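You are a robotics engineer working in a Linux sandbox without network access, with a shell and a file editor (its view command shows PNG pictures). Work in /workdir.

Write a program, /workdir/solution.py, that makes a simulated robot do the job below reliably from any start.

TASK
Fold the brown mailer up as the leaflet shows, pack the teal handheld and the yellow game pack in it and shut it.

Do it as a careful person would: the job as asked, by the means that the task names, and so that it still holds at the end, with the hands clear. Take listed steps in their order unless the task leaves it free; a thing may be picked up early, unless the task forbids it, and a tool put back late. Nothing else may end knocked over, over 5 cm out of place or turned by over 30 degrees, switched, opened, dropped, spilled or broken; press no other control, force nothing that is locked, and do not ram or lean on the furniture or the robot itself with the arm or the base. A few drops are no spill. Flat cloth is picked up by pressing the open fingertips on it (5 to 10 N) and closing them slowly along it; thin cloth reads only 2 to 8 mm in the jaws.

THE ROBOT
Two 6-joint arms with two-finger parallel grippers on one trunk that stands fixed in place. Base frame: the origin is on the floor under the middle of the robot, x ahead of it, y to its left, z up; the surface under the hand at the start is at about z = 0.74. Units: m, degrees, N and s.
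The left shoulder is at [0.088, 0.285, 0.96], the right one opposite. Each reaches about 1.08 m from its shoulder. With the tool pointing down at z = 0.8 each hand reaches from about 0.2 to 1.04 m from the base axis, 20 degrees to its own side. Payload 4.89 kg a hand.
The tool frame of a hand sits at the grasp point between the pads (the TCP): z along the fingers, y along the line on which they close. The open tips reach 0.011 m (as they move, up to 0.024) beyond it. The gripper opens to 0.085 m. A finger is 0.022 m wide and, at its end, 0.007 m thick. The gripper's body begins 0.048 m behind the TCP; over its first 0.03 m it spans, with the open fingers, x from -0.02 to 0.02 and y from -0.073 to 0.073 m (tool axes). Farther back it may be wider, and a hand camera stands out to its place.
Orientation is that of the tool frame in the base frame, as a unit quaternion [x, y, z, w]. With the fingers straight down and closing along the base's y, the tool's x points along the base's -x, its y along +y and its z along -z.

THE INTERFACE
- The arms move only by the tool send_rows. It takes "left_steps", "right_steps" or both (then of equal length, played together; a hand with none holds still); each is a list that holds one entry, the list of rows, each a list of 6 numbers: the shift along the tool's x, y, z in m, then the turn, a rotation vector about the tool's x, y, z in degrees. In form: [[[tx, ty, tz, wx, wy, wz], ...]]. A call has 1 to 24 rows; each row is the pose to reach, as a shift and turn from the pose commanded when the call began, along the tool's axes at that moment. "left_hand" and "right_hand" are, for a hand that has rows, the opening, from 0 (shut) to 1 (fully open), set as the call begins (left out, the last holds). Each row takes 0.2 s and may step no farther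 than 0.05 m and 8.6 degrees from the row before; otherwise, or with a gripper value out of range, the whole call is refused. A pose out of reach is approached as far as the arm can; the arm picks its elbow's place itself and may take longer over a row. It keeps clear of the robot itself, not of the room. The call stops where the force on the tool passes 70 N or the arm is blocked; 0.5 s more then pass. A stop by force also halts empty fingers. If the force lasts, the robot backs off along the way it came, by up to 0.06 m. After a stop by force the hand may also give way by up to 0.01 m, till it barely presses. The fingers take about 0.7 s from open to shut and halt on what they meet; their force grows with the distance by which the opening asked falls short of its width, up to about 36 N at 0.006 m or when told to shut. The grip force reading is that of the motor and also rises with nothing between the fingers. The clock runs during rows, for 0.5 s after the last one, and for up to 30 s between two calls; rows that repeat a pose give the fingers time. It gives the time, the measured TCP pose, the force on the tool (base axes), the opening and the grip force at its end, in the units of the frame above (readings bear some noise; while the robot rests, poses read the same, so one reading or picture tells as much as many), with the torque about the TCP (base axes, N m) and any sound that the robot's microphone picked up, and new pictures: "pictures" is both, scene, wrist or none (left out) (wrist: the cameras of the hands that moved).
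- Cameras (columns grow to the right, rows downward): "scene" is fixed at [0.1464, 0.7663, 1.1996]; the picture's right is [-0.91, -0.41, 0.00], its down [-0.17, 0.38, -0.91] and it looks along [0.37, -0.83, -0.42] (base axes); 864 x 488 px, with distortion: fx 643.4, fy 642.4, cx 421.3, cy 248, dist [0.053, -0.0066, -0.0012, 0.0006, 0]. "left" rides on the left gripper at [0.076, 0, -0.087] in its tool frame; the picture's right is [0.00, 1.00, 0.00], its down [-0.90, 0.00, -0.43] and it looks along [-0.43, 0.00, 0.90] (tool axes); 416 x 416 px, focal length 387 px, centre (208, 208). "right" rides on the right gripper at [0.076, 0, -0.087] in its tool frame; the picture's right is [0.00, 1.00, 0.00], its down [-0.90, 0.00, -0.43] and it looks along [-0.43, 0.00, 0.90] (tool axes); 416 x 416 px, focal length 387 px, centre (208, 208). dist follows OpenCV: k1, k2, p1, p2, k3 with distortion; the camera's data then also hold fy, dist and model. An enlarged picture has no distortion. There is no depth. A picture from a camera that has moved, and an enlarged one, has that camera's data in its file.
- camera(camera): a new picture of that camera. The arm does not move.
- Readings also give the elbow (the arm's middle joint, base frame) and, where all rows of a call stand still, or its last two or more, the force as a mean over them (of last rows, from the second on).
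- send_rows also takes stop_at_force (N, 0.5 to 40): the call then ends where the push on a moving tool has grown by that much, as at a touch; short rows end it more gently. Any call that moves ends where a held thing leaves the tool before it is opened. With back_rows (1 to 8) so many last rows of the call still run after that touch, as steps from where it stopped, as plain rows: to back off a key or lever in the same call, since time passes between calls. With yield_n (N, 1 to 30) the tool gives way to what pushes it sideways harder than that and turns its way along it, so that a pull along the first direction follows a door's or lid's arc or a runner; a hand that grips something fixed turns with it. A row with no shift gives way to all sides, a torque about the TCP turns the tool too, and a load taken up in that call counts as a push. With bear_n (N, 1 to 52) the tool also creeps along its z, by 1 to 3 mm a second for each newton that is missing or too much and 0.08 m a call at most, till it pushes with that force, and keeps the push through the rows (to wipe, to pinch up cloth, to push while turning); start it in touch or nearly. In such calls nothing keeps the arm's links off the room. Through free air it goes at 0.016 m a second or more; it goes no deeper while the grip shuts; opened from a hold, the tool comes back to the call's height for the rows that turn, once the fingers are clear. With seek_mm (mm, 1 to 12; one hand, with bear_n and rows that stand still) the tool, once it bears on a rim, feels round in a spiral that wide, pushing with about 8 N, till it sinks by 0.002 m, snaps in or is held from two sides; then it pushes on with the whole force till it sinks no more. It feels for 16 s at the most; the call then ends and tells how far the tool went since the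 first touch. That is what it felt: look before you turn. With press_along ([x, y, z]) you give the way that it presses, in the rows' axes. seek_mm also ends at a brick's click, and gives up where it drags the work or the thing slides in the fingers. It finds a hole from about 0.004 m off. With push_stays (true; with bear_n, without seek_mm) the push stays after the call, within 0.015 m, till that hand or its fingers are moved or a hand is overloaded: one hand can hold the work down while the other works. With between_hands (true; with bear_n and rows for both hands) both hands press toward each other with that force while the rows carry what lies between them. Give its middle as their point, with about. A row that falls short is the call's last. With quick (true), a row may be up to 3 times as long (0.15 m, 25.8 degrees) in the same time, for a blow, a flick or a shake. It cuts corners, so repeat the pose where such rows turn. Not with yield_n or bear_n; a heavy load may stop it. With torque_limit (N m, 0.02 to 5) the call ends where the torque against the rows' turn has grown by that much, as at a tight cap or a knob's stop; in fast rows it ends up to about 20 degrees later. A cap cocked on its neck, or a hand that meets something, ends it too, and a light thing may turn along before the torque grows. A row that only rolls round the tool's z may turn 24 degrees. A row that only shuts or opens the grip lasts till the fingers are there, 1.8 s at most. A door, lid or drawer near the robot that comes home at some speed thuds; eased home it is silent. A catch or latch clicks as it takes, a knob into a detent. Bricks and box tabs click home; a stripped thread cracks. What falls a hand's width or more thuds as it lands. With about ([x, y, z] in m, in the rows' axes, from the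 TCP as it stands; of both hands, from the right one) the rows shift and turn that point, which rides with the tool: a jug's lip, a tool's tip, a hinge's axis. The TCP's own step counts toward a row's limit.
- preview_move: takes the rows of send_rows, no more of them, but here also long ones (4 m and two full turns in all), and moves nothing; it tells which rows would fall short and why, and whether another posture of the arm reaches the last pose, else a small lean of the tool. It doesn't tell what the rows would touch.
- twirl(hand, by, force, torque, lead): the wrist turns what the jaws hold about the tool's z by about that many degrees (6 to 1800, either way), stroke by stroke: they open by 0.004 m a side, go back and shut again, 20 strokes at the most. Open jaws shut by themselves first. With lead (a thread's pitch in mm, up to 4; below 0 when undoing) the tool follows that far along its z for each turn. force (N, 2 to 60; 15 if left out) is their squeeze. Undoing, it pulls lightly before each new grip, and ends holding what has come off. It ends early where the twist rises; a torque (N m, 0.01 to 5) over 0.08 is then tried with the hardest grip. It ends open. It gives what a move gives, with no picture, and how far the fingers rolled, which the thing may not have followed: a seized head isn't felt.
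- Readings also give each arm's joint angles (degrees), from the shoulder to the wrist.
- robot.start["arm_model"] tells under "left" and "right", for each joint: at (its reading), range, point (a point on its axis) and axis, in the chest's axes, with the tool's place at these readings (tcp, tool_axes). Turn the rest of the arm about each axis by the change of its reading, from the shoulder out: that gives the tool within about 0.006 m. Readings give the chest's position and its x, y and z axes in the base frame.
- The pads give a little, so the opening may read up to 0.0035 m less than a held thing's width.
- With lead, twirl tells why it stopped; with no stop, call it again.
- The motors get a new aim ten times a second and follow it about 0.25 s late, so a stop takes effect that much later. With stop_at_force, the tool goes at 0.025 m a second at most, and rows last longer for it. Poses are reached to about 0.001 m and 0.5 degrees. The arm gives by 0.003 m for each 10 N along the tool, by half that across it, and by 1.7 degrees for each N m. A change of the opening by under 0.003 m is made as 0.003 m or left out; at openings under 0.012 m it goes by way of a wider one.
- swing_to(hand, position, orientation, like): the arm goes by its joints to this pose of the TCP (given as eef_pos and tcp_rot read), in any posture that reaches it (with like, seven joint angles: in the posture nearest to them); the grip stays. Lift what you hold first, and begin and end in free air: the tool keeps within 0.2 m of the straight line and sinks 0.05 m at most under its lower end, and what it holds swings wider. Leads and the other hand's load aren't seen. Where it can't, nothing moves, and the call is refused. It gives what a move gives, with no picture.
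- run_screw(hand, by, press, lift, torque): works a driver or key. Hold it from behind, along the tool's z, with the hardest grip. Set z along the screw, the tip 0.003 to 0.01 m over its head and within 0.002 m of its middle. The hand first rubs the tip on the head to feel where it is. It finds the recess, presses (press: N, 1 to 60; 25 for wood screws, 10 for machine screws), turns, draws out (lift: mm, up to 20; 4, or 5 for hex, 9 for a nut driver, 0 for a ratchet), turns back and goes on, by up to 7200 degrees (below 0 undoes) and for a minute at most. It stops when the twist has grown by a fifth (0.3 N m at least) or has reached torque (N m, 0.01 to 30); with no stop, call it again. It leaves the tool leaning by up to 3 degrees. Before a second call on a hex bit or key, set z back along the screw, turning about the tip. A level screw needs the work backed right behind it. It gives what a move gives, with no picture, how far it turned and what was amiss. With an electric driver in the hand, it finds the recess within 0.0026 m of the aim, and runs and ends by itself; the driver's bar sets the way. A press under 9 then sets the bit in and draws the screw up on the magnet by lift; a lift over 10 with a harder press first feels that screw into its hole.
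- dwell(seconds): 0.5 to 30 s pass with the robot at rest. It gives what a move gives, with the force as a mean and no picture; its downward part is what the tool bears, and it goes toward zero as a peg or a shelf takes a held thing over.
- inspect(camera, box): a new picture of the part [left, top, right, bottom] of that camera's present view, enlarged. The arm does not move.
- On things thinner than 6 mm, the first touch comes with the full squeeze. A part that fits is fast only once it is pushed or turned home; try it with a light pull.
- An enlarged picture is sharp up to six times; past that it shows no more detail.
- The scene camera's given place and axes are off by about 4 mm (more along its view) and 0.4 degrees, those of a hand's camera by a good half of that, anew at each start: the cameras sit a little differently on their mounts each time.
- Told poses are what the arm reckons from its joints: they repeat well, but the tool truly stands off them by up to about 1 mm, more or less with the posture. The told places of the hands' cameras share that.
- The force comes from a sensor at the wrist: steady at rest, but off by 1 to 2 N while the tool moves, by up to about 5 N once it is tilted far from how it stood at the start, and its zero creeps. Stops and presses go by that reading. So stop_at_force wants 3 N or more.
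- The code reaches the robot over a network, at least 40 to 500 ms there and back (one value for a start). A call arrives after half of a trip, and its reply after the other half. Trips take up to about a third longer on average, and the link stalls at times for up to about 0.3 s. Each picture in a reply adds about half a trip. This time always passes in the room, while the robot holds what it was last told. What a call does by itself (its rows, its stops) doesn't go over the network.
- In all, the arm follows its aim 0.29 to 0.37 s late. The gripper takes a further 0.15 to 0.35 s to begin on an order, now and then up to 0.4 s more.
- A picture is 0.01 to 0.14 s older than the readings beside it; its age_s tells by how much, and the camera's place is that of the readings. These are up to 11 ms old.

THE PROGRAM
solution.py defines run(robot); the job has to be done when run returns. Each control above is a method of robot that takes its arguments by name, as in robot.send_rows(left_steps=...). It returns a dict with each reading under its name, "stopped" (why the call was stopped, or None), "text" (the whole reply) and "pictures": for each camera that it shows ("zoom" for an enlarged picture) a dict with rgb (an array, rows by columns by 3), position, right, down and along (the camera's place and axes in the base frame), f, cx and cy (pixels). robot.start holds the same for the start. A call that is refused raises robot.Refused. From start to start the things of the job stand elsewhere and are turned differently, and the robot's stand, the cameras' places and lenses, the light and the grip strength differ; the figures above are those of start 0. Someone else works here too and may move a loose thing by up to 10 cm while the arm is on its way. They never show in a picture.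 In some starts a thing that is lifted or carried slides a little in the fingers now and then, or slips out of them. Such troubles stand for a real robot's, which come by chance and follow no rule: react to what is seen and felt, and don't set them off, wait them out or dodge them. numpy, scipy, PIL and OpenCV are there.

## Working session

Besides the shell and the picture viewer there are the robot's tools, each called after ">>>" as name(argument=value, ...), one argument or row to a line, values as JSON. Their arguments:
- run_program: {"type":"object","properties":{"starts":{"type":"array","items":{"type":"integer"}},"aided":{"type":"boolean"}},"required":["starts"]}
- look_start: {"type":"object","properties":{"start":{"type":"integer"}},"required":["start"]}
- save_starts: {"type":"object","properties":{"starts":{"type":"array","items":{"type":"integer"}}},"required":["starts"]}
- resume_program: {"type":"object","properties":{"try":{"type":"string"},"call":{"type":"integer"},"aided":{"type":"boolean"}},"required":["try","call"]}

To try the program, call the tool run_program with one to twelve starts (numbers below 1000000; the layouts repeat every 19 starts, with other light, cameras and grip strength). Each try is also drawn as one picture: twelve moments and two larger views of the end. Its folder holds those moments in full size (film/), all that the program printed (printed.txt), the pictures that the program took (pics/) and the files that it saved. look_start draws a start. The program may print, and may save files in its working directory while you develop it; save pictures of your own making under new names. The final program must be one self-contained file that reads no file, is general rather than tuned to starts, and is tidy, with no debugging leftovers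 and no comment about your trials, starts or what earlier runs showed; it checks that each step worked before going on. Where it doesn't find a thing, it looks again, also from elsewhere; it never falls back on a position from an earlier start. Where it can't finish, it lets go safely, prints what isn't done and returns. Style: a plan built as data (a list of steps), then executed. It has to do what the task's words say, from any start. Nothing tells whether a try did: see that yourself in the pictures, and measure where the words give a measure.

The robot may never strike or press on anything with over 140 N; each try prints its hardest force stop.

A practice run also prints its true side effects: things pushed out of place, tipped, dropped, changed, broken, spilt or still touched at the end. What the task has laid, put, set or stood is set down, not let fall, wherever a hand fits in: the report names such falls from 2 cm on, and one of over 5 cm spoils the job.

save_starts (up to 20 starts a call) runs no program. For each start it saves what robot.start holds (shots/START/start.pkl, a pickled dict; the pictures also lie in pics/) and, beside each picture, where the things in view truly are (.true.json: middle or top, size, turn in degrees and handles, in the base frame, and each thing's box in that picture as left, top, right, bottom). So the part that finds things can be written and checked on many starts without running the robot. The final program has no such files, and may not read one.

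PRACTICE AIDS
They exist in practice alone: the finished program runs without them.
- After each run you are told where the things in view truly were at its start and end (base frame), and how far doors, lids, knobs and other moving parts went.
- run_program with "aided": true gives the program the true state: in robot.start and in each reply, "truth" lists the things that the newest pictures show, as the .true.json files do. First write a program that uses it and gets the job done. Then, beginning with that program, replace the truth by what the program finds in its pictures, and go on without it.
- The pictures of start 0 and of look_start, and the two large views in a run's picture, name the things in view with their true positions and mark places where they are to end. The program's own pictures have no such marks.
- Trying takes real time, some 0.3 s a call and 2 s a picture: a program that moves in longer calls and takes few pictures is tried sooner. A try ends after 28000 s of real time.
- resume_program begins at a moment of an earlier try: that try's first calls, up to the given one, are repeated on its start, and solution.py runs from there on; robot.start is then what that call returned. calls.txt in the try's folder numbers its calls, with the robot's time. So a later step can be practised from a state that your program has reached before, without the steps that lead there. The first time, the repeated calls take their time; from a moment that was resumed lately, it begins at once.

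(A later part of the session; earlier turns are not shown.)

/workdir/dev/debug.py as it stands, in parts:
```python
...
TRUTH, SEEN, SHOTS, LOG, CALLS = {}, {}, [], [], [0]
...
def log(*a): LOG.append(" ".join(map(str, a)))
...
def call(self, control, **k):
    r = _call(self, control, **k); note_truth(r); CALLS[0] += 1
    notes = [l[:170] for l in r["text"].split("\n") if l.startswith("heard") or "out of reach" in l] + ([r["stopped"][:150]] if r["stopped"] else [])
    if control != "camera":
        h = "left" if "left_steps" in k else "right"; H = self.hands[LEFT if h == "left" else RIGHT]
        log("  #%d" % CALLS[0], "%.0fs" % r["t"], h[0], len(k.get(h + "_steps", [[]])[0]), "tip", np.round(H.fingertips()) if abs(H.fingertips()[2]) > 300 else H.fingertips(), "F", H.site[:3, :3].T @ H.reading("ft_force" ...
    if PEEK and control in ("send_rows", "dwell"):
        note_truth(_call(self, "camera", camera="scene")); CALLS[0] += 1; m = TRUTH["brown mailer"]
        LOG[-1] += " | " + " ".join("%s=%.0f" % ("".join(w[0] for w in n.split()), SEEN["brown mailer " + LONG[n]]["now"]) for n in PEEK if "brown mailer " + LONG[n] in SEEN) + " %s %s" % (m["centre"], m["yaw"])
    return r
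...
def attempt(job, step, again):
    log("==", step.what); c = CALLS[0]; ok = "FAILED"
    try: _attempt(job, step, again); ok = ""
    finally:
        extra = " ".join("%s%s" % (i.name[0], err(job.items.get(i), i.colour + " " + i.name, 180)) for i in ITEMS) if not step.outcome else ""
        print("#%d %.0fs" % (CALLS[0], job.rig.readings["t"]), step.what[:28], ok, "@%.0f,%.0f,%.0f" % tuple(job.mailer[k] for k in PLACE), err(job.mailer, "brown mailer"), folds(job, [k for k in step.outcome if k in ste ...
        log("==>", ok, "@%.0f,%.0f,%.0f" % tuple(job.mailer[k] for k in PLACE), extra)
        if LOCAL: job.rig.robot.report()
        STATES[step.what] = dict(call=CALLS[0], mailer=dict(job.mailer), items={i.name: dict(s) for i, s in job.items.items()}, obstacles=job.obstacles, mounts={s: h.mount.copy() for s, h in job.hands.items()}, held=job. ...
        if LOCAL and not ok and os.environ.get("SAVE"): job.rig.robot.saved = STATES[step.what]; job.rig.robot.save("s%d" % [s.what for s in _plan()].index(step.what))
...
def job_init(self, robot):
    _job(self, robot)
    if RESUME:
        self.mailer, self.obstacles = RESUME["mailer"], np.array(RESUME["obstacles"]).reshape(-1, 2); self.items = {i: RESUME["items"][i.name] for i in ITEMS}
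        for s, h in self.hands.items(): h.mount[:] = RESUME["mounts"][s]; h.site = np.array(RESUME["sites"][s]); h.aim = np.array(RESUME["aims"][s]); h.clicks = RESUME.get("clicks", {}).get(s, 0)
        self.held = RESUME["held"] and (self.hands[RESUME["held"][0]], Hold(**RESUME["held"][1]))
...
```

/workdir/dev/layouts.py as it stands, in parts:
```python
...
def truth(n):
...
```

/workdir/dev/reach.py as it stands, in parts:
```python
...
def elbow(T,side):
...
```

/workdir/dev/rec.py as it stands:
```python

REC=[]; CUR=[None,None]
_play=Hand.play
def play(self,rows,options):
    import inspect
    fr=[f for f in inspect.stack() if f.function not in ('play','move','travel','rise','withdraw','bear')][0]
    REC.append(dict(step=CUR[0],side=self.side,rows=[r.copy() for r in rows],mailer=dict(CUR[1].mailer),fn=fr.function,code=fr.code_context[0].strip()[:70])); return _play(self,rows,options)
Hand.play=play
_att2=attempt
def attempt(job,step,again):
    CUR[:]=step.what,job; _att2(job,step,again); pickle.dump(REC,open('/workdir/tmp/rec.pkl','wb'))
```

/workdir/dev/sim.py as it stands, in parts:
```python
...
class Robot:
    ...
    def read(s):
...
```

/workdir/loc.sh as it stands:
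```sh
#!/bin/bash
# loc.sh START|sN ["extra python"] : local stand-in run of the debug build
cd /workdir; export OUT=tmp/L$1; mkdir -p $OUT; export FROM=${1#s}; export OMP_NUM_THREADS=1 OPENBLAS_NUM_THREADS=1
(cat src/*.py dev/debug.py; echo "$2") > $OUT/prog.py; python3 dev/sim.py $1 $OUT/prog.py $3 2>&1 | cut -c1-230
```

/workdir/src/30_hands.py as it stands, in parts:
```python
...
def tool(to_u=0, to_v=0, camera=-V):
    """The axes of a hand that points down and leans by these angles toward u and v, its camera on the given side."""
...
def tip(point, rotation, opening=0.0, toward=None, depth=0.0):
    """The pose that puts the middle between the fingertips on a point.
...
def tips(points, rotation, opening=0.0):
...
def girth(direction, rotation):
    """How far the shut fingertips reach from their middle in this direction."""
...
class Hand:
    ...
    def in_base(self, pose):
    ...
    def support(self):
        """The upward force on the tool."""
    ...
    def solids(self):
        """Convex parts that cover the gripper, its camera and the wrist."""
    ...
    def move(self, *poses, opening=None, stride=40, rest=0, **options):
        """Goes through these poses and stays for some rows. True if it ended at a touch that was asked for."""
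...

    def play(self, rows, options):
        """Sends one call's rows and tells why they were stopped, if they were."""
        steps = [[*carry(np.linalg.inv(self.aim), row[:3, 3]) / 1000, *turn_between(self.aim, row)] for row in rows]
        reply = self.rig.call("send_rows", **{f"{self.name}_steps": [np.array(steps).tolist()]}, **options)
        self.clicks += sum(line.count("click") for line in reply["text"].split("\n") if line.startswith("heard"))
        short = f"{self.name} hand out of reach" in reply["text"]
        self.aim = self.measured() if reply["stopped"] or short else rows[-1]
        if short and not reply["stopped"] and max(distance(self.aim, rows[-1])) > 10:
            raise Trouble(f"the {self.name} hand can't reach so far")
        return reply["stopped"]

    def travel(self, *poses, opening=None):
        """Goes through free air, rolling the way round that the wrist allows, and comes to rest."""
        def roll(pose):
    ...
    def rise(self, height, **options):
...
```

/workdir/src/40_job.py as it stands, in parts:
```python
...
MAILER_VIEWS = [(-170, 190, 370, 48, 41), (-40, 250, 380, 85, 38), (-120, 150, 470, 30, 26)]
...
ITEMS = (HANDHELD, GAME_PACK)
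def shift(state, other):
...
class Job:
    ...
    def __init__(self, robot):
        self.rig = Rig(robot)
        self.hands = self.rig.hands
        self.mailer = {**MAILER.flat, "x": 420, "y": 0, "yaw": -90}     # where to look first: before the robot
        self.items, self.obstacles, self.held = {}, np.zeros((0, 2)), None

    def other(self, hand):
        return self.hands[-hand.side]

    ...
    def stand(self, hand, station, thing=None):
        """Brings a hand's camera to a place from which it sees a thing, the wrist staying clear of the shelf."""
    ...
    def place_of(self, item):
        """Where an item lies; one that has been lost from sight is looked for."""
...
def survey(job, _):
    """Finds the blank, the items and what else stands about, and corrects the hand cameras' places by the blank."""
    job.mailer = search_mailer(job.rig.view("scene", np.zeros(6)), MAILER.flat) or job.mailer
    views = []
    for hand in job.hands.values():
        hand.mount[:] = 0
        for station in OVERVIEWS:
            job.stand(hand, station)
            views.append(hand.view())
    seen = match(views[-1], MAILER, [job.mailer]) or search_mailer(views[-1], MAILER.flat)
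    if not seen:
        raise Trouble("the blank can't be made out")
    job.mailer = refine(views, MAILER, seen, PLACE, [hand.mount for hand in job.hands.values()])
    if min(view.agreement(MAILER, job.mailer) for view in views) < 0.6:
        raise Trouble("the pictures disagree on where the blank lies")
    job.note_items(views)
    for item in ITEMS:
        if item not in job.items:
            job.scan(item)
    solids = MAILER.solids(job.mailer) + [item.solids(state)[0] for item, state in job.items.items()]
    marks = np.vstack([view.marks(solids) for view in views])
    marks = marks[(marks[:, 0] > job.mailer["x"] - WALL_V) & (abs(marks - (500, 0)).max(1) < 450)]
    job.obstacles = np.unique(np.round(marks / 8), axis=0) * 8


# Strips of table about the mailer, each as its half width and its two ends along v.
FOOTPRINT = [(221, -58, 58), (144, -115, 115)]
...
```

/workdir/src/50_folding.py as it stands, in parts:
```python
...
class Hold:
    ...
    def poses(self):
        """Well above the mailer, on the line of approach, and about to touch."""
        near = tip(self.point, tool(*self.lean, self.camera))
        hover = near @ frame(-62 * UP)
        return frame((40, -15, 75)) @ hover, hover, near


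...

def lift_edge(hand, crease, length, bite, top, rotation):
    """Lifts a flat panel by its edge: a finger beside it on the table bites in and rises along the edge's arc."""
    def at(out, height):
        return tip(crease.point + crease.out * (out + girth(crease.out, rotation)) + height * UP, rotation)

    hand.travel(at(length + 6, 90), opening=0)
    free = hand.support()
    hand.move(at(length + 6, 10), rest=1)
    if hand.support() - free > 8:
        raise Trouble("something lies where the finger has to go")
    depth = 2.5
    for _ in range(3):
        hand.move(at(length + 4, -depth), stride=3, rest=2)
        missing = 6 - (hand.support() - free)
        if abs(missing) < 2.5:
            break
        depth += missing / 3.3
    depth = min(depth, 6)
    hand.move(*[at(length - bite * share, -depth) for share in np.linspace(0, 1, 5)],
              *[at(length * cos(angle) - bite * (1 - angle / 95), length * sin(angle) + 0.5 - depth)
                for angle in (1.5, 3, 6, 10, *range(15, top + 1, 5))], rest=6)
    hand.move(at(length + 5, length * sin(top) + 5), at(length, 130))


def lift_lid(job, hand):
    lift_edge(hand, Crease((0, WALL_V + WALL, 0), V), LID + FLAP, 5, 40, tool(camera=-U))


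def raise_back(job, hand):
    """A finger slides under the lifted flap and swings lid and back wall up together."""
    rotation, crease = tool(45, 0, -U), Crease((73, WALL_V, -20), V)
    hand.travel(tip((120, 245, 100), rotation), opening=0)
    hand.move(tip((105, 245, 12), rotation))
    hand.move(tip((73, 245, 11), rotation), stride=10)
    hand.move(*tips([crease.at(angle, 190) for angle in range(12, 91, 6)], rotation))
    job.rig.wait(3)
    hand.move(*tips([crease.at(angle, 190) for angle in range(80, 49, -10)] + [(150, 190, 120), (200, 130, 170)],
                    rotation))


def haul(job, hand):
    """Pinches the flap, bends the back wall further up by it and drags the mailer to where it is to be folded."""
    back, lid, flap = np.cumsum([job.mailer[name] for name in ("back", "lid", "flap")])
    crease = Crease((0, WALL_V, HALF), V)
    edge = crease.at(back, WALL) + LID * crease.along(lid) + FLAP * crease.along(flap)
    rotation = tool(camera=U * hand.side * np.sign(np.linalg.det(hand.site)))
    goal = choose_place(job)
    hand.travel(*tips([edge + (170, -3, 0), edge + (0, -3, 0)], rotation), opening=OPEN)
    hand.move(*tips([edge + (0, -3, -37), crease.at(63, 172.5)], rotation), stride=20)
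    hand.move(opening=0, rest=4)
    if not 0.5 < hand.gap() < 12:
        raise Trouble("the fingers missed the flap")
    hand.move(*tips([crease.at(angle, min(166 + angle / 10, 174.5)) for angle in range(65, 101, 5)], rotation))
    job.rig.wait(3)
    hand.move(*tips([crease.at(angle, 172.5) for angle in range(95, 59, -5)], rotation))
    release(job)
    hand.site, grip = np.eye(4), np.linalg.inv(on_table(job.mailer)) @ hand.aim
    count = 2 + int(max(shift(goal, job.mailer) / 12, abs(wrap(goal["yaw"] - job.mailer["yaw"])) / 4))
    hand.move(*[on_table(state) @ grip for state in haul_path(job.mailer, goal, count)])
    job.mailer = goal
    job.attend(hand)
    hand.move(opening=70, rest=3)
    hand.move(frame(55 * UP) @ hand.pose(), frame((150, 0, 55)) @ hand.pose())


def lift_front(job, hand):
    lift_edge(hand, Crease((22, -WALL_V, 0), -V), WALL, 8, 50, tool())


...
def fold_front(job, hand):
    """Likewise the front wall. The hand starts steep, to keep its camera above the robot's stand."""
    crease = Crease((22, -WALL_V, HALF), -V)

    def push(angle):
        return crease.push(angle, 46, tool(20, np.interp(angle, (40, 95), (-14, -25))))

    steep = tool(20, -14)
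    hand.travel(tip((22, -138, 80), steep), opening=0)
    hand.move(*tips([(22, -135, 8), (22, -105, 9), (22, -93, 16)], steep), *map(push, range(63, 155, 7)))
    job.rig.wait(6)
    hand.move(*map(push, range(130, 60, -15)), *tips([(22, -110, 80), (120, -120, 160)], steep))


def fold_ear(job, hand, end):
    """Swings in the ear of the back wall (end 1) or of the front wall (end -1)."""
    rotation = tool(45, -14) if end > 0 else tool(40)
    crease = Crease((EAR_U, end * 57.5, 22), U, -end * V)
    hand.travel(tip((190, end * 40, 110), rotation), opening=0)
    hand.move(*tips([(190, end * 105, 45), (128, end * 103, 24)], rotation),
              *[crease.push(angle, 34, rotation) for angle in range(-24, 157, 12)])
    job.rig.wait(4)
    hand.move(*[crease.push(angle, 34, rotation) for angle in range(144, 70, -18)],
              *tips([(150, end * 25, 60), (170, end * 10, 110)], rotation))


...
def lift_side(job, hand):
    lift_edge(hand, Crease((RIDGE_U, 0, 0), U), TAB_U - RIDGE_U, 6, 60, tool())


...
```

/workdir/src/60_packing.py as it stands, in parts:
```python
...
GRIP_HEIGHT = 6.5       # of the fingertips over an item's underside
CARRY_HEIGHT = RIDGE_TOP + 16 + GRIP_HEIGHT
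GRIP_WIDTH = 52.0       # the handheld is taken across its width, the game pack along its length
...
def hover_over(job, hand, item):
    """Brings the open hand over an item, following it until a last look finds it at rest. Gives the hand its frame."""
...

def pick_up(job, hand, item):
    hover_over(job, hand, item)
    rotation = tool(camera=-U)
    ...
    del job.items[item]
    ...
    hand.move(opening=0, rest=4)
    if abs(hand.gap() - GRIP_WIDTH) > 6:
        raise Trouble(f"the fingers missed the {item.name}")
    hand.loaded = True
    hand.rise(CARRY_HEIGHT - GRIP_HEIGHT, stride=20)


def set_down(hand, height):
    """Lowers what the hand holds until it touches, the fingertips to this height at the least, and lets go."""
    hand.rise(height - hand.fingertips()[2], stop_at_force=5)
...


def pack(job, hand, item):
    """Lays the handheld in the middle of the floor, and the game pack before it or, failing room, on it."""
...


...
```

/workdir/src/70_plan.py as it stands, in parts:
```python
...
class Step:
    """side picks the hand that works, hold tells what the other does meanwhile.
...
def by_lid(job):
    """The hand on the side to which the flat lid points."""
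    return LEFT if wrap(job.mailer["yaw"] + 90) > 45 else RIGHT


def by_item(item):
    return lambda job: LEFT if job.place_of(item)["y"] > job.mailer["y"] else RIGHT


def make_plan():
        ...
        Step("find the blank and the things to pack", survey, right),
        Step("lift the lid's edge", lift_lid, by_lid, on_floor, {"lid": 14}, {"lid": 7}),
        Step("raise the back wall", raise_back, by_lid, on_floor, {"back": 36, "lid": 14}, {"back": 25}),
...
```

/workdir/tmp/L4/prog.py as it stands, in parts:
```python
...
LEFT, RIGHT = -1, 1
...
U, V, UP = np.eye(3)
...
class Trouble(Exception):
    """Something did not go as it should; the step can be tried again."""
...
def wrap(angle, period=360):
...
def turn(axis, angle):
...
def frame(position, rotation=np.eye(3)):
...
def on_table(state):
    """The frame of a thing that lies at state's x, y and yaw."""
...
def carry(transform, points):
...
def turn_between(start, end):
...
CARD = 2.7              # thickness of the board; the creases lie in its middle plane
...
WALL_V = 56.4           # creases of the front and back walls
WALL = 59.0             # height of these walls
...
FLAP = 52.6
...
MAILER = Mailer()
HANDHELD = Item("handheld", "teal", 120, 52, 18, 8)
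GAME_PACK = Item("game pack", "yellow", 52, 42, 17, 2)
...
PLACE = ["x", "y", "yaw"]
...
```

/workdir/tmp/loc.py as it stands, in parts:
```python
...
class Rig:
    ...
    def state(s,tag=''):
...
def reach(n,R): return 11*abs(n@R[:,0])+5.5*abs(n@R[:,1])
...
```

```bash
cd /workdir
python3 - <<'E'
import re
def sub(f,a,b):
    s=open(f).read(); assert s.count(a)==1,(f,a,s.count(a)); open(f,'w').write(s.replace(a,b))
F='src/50_folding.py'
sub(F,"return frame((40, -15, 75)) @ hover, hover, near","return frame((25, 5, 80)) @ hover, hover, near")
sub(F,'''def lift_edge(hand, crease, length, bite, top, rotation):
    """Lifts a flat panel by its edge: a finger beside it on the table bites in and rises along the edge's arc."""
    def at(out, height):
        return tip(crease.point + crease.out * (out + girth(crease.out, rotation)) + height * UP, rotation)

    hand.travel(at(length + 6, 90), opening=0)
    free = hand.support()
''','''def lift_edge(hand, crease, length, bite, top, rotations):
    """Lifts a flat panel by its edge: a finger beside it on the table bites in and rises along the edge's arc.

    The hand takes the first of the rotations in which it can get there.
    """
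    def at(out, height):
        return tip(crease.point + crease.out * (out + girth(crease.out, rotation))
                   + UP * (height + girth(UP, rotation)), rotation)

    for rotation in rotations:
        if len(rotations) == 1 or hand.reaches(at(length + 6, 90), at(length + 16, -8)):
            break
    hand.travel(at(length + 6, 90), opening=0)
    free = hand.support()
''')
sub(F,"LID + FLAP, 5, 40, tool(camera=-U))","LID + FLAP, 5, 40,\n              [tool(lean, 0, -U) for lean in (0, 15, -15, 30, -30)])")
sub(F,"WALL, 8, 50, tool())","WALL, 8, 50, [tool()])")
sub(F,"6, 60, tool())","6, 60, [tool()])")
sub(F,"*tips([(22, -110, 80), (120, -120, 160)], steep))","tip((22, -110, 80), steep), tip((120, -90, 160), tool()))")
sub(F,'''    rotation = tool(45, -14) if end > 0 else tool(40)
''','''    rotation, beside = (tool(45, -14), (190, 105, 45)) if end > 0 else (tool(40, 20), (150, -100, 70))
''')
sub(F,"tips([(190, end * 105, 45), (128, end * 103, 24)], rotation)","tips([beside, (128, end * 103, 24)], rotation)")
sub(F,"tips([(150, end * 25, 60), (170, end * 10, 110)], rotation)","tips([(143, end * 30, 60), (155, end * 32, 115)], rotation)")
sub(F,"    goal = choose_place(job)\n","    goal = job.place\n")
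sub(F,"    job.mailer = goal\n","    job.mailer.update({name: goal[name] for name in PLACE})\n")

H='src/30_hands.py'
sub(H,'''    def play(self, rows, options):
        """Sends one call's rows and tells why they were stopped, if they were."""
        steps = [[*carry(np.linalg.inv(self.aim), row[:3, 3]) / 1000, *turn_between(self.aim, row)] for row in rows]
        reply = self.rig.call("send_rows", **{f"{self.name}_steps": [np.array(steps).tolist()]}, **options)
''','''    def steps(self, rows):
        """These poses in the base frame, as the argument that the robot takes."""
        steps = [[*carry(np.linalg.inv(self.aim), row[:3, 3]) / 1000, *turn_between(self.aim, row)] for row in rows]
        return {f"{self.name}_steps": [np.array(steps).tolist()]}

    def reaches(self, *poses):
        reply = self.rig.call("preview_move", **self.steps([self.in_base(pose) for pose in poses]))
        return "would fall short" not in reply["text"]

    def play(self, rows, options):
        """Sends one call's rows and tells why they were stopped, if they were."""
        reply = self.rig.call("send_rows", **self.steps(rows), **options)
''')

J='src/40_job.py'
s=open(J).read(); i=s.index("# Strips of table about the mailer")
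s=s[:i]+'''# ---------------------------------------------------------------------------------------------- making room

# Strips of table about the mailer, each as its half width and its two ends along v.
FOOTPRINT = [(221, -58, 58), (144, -115, 115)]
ROOM_FOR_LID = [(135, 115, 262), (30, 262, 300)]
ROOM_FOR_FINGERS = [(250, -20, 20), (221, -58, 58), (170, -145, 125), (125, 0, 210)]
ROOM_BEHIND = [(180, 0, 228)]


def clearance(state, points, strips):
    """How far the nearest of these points lies from the strips about a mailer in this state."""
    u, v = ((points - (state["x"], state["y"])) @ turn(UP, state["yaw"])[:2, :2]).T
    return min(np.max([abs(u) - half, near - v, v - far], 0).min(initial=1000) for half, near, far in strips)


def rim(item, state):
    """Points all round an item."""
    corners = item.solids(state)[0][:12, :2]
    return np.vstack([corners + share * (np.roll(corners, 1, 0) - corners) for share in (0, 0.33, 0.67)])


def haul_path(start, goal, count):
    twist = wrap(goal["yaw"] - start["yaw"])
    return [{**start, "x": start["x"] + (goal["x"] - start["x"]) * share, "yaw": start["yaw"] + twist * share,
             "y": start["y"] + (goal["y"] - start["y"]) * share} for share in np.linspace(0, 1, count)]


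def room(job, place, points):
    """How far these points are from being in the way, if the mailer is hauled to this place and folded there."""
    gaps = [clearance(state, points, FOOTPRINT) for state in haul_path(job.mailer, place, 9)]
    if job.mailer["back"] < 25:
        gaps.append(clearance(job.mailer, points, ROOM_FOR_LID))
    return min(clearance(place, points, ROOM_FOR_FINGERS), *gaps)


def in_the_way(job, place):
    return [item for item, state in job.items.items() if room(job, place, rim(item, state)) < 6]


def choose_place(job):
    """Where to fold: square before the robot, within easy reach, on the table and with room for the hands."""
    def cost(place):
        x, y = place["x"], place["y"]
        gap = clearance(place, job.obstacles, ROOM_FOR_FINGERS + ROOM_BEHIND)
        off_table = max(job.table[0] + WALL_V + WALL - x, 0)
        awkward = max(400 - x, x - 470, 0) + 3 * max(375 - x, 0) + max(abs(y) - 30, 0) * np.interp(x, (390, 440), (2, 0.5))
        return (10 * max(12 - gap, 0) + 5 * off_table + awkward + shift(place, job.mailer) / 10
                + 40 * len(in_the_way(job, place)))

    return min(({"x": x, "y": y, "yaw": -90} for x, y in product(range(350, 510, 10), range(-100, 101, 10))), key=cost)


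def choose_spot(job, item):
    """The nearest place on the table at which an item is out of the way and the fingers fit round it."""
    start = job.items[item]
    others = np.vstack([job.obstacles] + [rim(other, state) for other, state in job.items.items() if other is not item])

    def cost(spot):
        edge = rim(item, spot)
        nearest = np.linalg.norm(edge[::3, None] - others, axis=2).min(initial=1000)
        off_table = max(job.table[0] - edge[:, 0].min(), edge[:, 1].max() - job.table[1], 0)
        return 10 * (max(25 - room(job, job.place, edge), 0) + max(35 - nearest, 0) + off_table) + shift(spot, start)

    return min(({**start, "x": x, "y": y} for x, y in product(range(360, 700, 15), range(-390, 391, 15))), key=cost)

'''
s=s.replace('''    job.obstacles = np.unique(np.round(marks / 8), axis=0) * 8
''','''    job.obstacles = np.unique(np.round(marks / 8), axis=0) * 8
    job.table = np.vstack(solids)[:, 0].min(), np.vstack(solids)[:, 1].max()
''')
s=s.replace('''        self.items, self.obstacles, self.held = {}, np.zeros((0, 2)), None
''','''        self.items, self.obstacles, self.held = {}, np.zeros((0, 2)), None
        self.table = None       # the least x and the greatest y at which the table is known to bear something
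        self.place = None       # where the mailer is to be folded
''')
open(J,'w').write(s)

P='src/60_packing.py'
sub(P,"def pick_up(job, hand, item):\n","def pick_up(job, hand, item, height):\n")
sub(P,"    hand.rise(CARRY_HEIGHT - GRIP_HEIGHT, stride=20)\n","    hand.rise(height - GRIP_HEIGHT, stride=20)\n")
sub(P,"    pick_up(job, hand, item)\n","    pick_up(job, hand, item, CARRY_HEIGHT)\n")
sub(P,'''    if abs(hand.gap() - GRIP_WIDTH) > 6:
        raise Trouble(f"the {item.name} slipped out of the fingers")
    set_down(hand, CARD''','''    check_grip(hand, item)
    set_down(hand, CARD''')
sub(P,'''def set_down(hand, height):''','''def check_grip(hand, item):
    if abs(hand.gap() - GRIP_WIDTH) > 6:
        raise Trouble(f"the {item.name} slipped out of the fingers")


def set_down(hand, height):''')
sub(P,'''def pack(job, hand, item):''','''def nearer_hand(job, item):
    return job.hands[LEFT if job.place_of(item)["y"] > job.mailer["y"] else RIGHT]


def make_room(job, _):
    """Chooses where to fold the mailer, and sets aside the items that would be in the way."""
    for item in ITEMS:
        job.place_of(item)
    job.place = choose_place(job)
    for item in in_the_way(job, job.place):
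        hand, spot = nearer_hand(job, item), choose_spot(job, item)
        pick_up(job, hand, item, HANDHELD.height + 6 + GRIP_HEIGHT)
        hand.site[:2, 3] = spot["x"], spot["y"]
        hand.move(tip((0, 0, HANDHELD.height + 6 + GRIP_HEIGHT), tool(camera=-U), GRIP_WIDTH))
        check_grip(hand, item)
        set_down(hand, GRIP_HEIGHT - 2)
        job.items[item] = spot
        hover_over(job, hand, item)
        job.stand(hand, MAILER_VIEWS[0])


def pack(job, hand, item):''')
L='src/70_plan.py'
sub(L,'''    return lambda job: LEFT if job.place_of(item)["y"] > job.mailer["y"] else RIGHT''','''    return lambda job: nearer_hand(job, item).side''')
sub(L,'''        Step("lift the lid's edge"''','''        Step("make room for the folding", make_room, right),
        Step("lift the lid's edge"''')
D='dev/debug.py'
sub(D,"obstacles=job.obstacles, mounts","obstacles=job.obstacles, table=job.table, place=job.place, mounts")
sub(D,'self.items = {i: RESUME["items"][i.name] for i in ITEMS}','self.items = {i: RESUME["items"][i.name] for i in ITEMS if i.name in RESUME["items"]}; self.table, self.place = RESUME.get("table"), RESUME.get("place")')
sub(D,'    if control != "camera":','    if control == "preview_move": log("  #%d preview" % CALLS[0], r["text"][:150])\n    elif control != "camera":')
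E
cat > dev/places.py <<'E'
"""planner on all layouts, from true states with a synthetic leaflet foot and cloth"""
import sys,time; sys.path.insert(0,'/workdir/dev'); from reach import *; from layouts import truth
import types
for n in range(19):
    T=truth(n); s=lambda k:dict(x=T[k]['centre'][0]*1e3,y=T[k]['centre'][1]*1e3,yaw=T[k]['yaw'])
    e={0:(880,14,-83),2:(917,-31,-102),7:(846,-86,-86),10:(943,35,-85),11:(870,-101,-100),13:(792,46,-84)}.get(n); L=s('mailer leaflet') if e is None else dict(zip('x y yaw'.split(),e))
    ob=carry(on_table(L),[(u,v,0) for u in range(-210,211,8) for v in range(-93,100,16)])[:,:2]
    if 'yellow cloth' in T: c=np.array(T['yellow cloth']['centre'][:2])*1e3; ob=np.vstack([ob,[c+(a,b) for a in range(-70,90,10) for b in range(-100,70,10)]])
    job=types.SimpleNamespace(mailer={**MAILER.flat,**s('brown mailer')},items={HANDHELD:s('teal handheld'),GAME_PACK:s('yellow game pack')},obstacles=ob)
    so=np.vstack(MAILER.solids(job.mailer)+[i.solids(v)[0] for i,v in job.items.items()]); job.table=so[:,0].min(),so[:,1].max()
    t=time.time(); job.place=choose_place(job); t=time.time()-t; o=''
    for it in in_the_way(job,job.place):
        t2=time.time(); sp=choose_spot(job,it); o+=' | %s room %.0f: %.0f,%.0f -> %.0f,%.0f (%.1fs)'%(it.name,room(job,job.place,rim(it,job.items[it])),job.items[it]['x'],job.items[it]['y'],sp['x'],sp['y'],time.time()-t2); job.items[it]=sp
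    print(n,'%.0f,%.0f,%.0f'%tuple(job.mailer[k] for k in PLACE),'->',job.place['x'],job.place['y'],'table %.0f %.0f'%job.table,'behind %.0f'%clearance(job.place,ob,[(180,0,0)]),'%.1fs'%t,o)
E
python3 dev/places.py
```

```text
0 431,77,-95 -> 430 30 table 308 299 behind 332 0.3s 
1 389,-3,-91 -> 400 0 table 272 247 behind 173 0.3s 
2 509,-121,131 -> 470 -30 table 255 178 behind 243 0.3s  | handheld room 3: 650,-340 -> 660,-360 (1.0s) | game pack room -54: 494,152 -> 675,150 (1.0s)
3 399,20,-106 -> 400 20 table 259 244 behind 194 0.4s  | game pack room -15: 699,81 -> 690,135 (1.0s)
4 490,90,-96 -> 480 30 table 366 312 behind 153 0.4s 
5 368,16,-101 -> 400 20 table 236 271 behind 194 0.3s 
6 384,50,-71 -> 400 30 table 240 341 behind 154 0.3s 
7 386,3,-97 -> 400 0 table 260 288 behind 174 0.3s 
8 336,-41,-54 -> 400 10 table 167 271 behind 184 0.3s 
9 318,65,-70 -> 400 30 table 173 353 behind 154 0.3s 
10 481,12,-78 -> 470 10 table 348 328 behind 362 0.3s 
11 475,-56,-106 -> 450 -10 table 335 203 behind 214 0.3s 
12 448,27,-62 -> 430 30 table 294 289 behind 204 0.3s  | game pack room -26: 455,257 -> 690,255 (0.9s)
13 354,40,-101 -> 400 20 table 222 264 behind 144 0.3s  | handheld room -6: 580,-167 -> 615,-210 (0.9s)
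14 326,-36,-95 -> 400 -30 table 203 186 behind 194 0.3s 
15 354,-89,-82 -> 400 -30 table 227 189 behind 194 0.3s 
16 390,13,-111 -> 400 10 table 244 235 behind 234 0.3s  | game pack room -8: 634,92 -> 675,105 (0.9s)
17 313,-5,-93 -> 380 -10 table 193 226 behind 214 0.3s  | game pack room -29: 424,194 -> 555,180 (0.9s)
18 350,-87,-87 -> 400 -30 table 230 134 behind 243 0.3s 
```

```bash
cd /workdir; cat > lsum.sh <<'E'
#!/bin/bash
# summary of local runs: flagged steps only
cd /workdir; for s in "$@"; do awk -v s=$s '/^#/{step=$0} /FAILED|^Trying|^Not done|^The |Error|Traceback|^t=/{print s": "substr($0,1,170)} /near:.*(UNREACH|shelf|leaflet|ELBOW|platform|FOLDED|table|handheld=|pack=|~[LR]:[a-z0-9]*=(-|[0-9] |1[0-4] ))/{n=split($0,a," "); o=""; for(i=1;i<=n;i++) if(a[i]~/UNREACH|shelf|leaflet|ELBOW|platform|FOLDED|table|handheld=|pack=|~[LR]:[a-z0-9]*=(-|[0-9]$|1[0-4]$)/) o=o" "a[i]; print s": "substr(step,1,56) o}' tmp/loc$s.txt; done
E
chmod +x lsum.sh; (for s in 2 12; do ./loc.sh $s > tmp/loc$s.txt; done) & (for s in 17 9; do ./loc.sh $s > tmp/loc$s.txt; done); wait; ./lsum.sh 2 12 17 9
```

```text
2: #145 263s set the walls upright  @474,-36,-92 (-0.1 -0.1 L:block~R:driver=12 L:block~R:coupler=13
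2: The mailer is folded, packed and shut.
2: t=637
12: #51 85s raise the back wall  @448,26,298 (-0.0 0.1 0.1)  R:block~leaflet=-0 R:coupler~leaflet=6 R:driver~leaflet=11
12: #130 244s set the walls upright  @433,24,-92 (-0.3 0.0 0 L:block~R:driver=13 L:block~R:coupler=13
12: The mailer is folded, packed and shut.
12: t=611
17: #13 16s find the blank and the thing  @313,-5,267 (0.1 0 L:w2~shelf=9 L:w3~shelf=11
17: #91 166s fold the back wall up  @376,-7,-91 (-0.5 -0.5 0 left~FOLDED=5 R:driver~leaflet=9 R:coupler~leaflet=10
17: #104 192s fold the front wall up  @379,-7,-91 (-0.6 -0.2 left~FOLDED=4
17: #117 218s fold the right back ear in  @377,-7,-91 (-0.2  right~FOLDED=3
17: #123 234s fold the right front ear in  @377,-7,-91 (-0.2 right~FOLDED=4
17: #129 243s set the walls upright  @377,-7,-91 (-0.2 -0.1  L:block~R:driver=12 L:block~R:coupler=13
17: #163 299s roll the right side wall in   @378,-5,-90 (-0. right~FOLDED=4
17: #178 327s fold the left back ear in  @379,-5,-91 (-0.8 0 left~FOLDED=5
17: The mailer is folded, packed and shut.
17: t=609
9: #13 17s find the blank and the thing  @318,65,290 (-0.1  L:w3~shelf=-5 L:w2~shelf=8
9: #28 45s lift the lid's edge  @318,65,290 (-0.0 0.0 -0.0) left~FOLDED=-5
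9: #36 65s raise the back wall  @318,64,290 (0.0 0.1 0.0) b left~FOLDED=1
9: #50 93s bring the mailer square befo  @402,30,-90 (-0.1  left~FOLDED=-6 left~UNREACHED=-5
9: #77 146s fold the back wall up  @399,24,-91 (-0.7 -0.2 0 left~FOLDED=4
9: #90 172s fold the front wall up  @403,24,-91 (-0.7 -0.0  left~FOLDED=4
9: #115 224s set the walls upright  @401,24,-92 (-0.1 -0.0  L:block~R:driver=12 L:block~R:coupler=13
9: The mailer is folded, packed and shut.
9: t=591
```

```bash
cd /workdir; sed -i 's/return LEFT if wrap(job.mailer\["yaw"\] + 90) > 45 else RIGHT/return LEFT if wrap(job.mailer["yaw"] + 90) > 0 else RIGHT/' src/70_plan.py; (for s in 12 8; do ./loc.sh $s "LAST=6" > tmp/loc$s.txt; done) & (for s in 9 6; do ./loc.sh $s "LAST=6" > tmp/loc$s.txt; done); wait; ./lsum.sh 12 8 9 6; ./dbg.sh "VERBOSE=False; TRIES=3"
```

```text
12: The mailer is folded, packed and shut.
12: t=144
8: #13 16s find the blank and the thing  @342,-42,305 (-0.1 R:w3~shelf=-23 R:w2~shelf=-11
8: #40 72s raise the back wall  @341,-42,305 (0.1 -0.0 0.0) left~UNREACHED=-13 left~FOLDED=-6
8: The mailer is folded, packed and shut.
8: t=127
9: #13 17s find the blank and the thing  @318,65,290 (-0.1  L:w3~shelf=-5 L:w2~shelf=8
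9: #36 68s raise the back wall  @318,66,290 (0.0 -0.2 -0.1) left~FOLDED=0 pack=13
9: The mailer is folded, packed and shut.
9: t=123
6: #13 16s find the blank and the thing  @384,50,289 (-0.0  L:w3~shelf=0 L:w2~shelf=1
6: #28 46s lift the lid's edge  @384,50,289 (-0.0 0.0 0.0)  L:back~leaflet=-38
6: #36 68s raise the back wall  @384,51,289 (-0.1 -0.1 0.0) pack=14
6: The mailer is folded, packed and shut.
6: t=122
```

```bash
cd /workdir; grep -A2 "lift the lid" tmp/loc6.txt; python3 - <<'E'
def sub(f,a,b):
    s=open(f).read(); assert s.count(a)==1,(f,a,s.count(a)); open(f,'w').write(s.replace(a,b))
sub('src/50_folding.py','''    hand.move(*tips([crease.at(angle, 190) for angle in range(80, 49, -10)] + [(150, 190, 120), (200, 130, 170)],
                    rotation))''','''    hand.move(*tips([crease.at(angle, 190) for angle in range(80, 49, -10)] + [(150, 190, 120)], rotation),
              tip((200, 130, 170), tool(15, 0, -U)))''')
E
./loc.sh 8 "LAST=6" > tmp/loc8.txt & ./loc.sh 9 "LAST=6" > tmp/loc9.txt; wait; ./lsum.sh 8 9; ./dbg.sh "VERBOSE=False; TRIES=3"
```

```text
#28 46s lift the lid's edge  @384,50,289 (-0.0 0.0 0.0) lid=15/15 
   near: L:back~leaflet=-38
   touch: R:pad>b=24 L:pad>tf=8 | peak 15 43
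8: #13 16s find the blank and the thing  @342,-42,305 (-0.1 R:w3~shelf=-23 R:w2~shelf=-11
8: #40 72s raise the back wall  @341,-42,305 (0.1 -0.0 0.0) left~FOLDED=-3
8: The mailer is folded, packed and shut.
8: t=127
9: #13 17s find the blank and the thing  @318,65,290 (-0.1  L:w3~shelf=-5 L:w2~shelf=8
9: #36 68s raise the back wall  @318,66,290 (0.0 -0.2 0.0)  left~FOLDED=0 pack=13
9: The mailer is folded, packed and shut.
9: t=123
```

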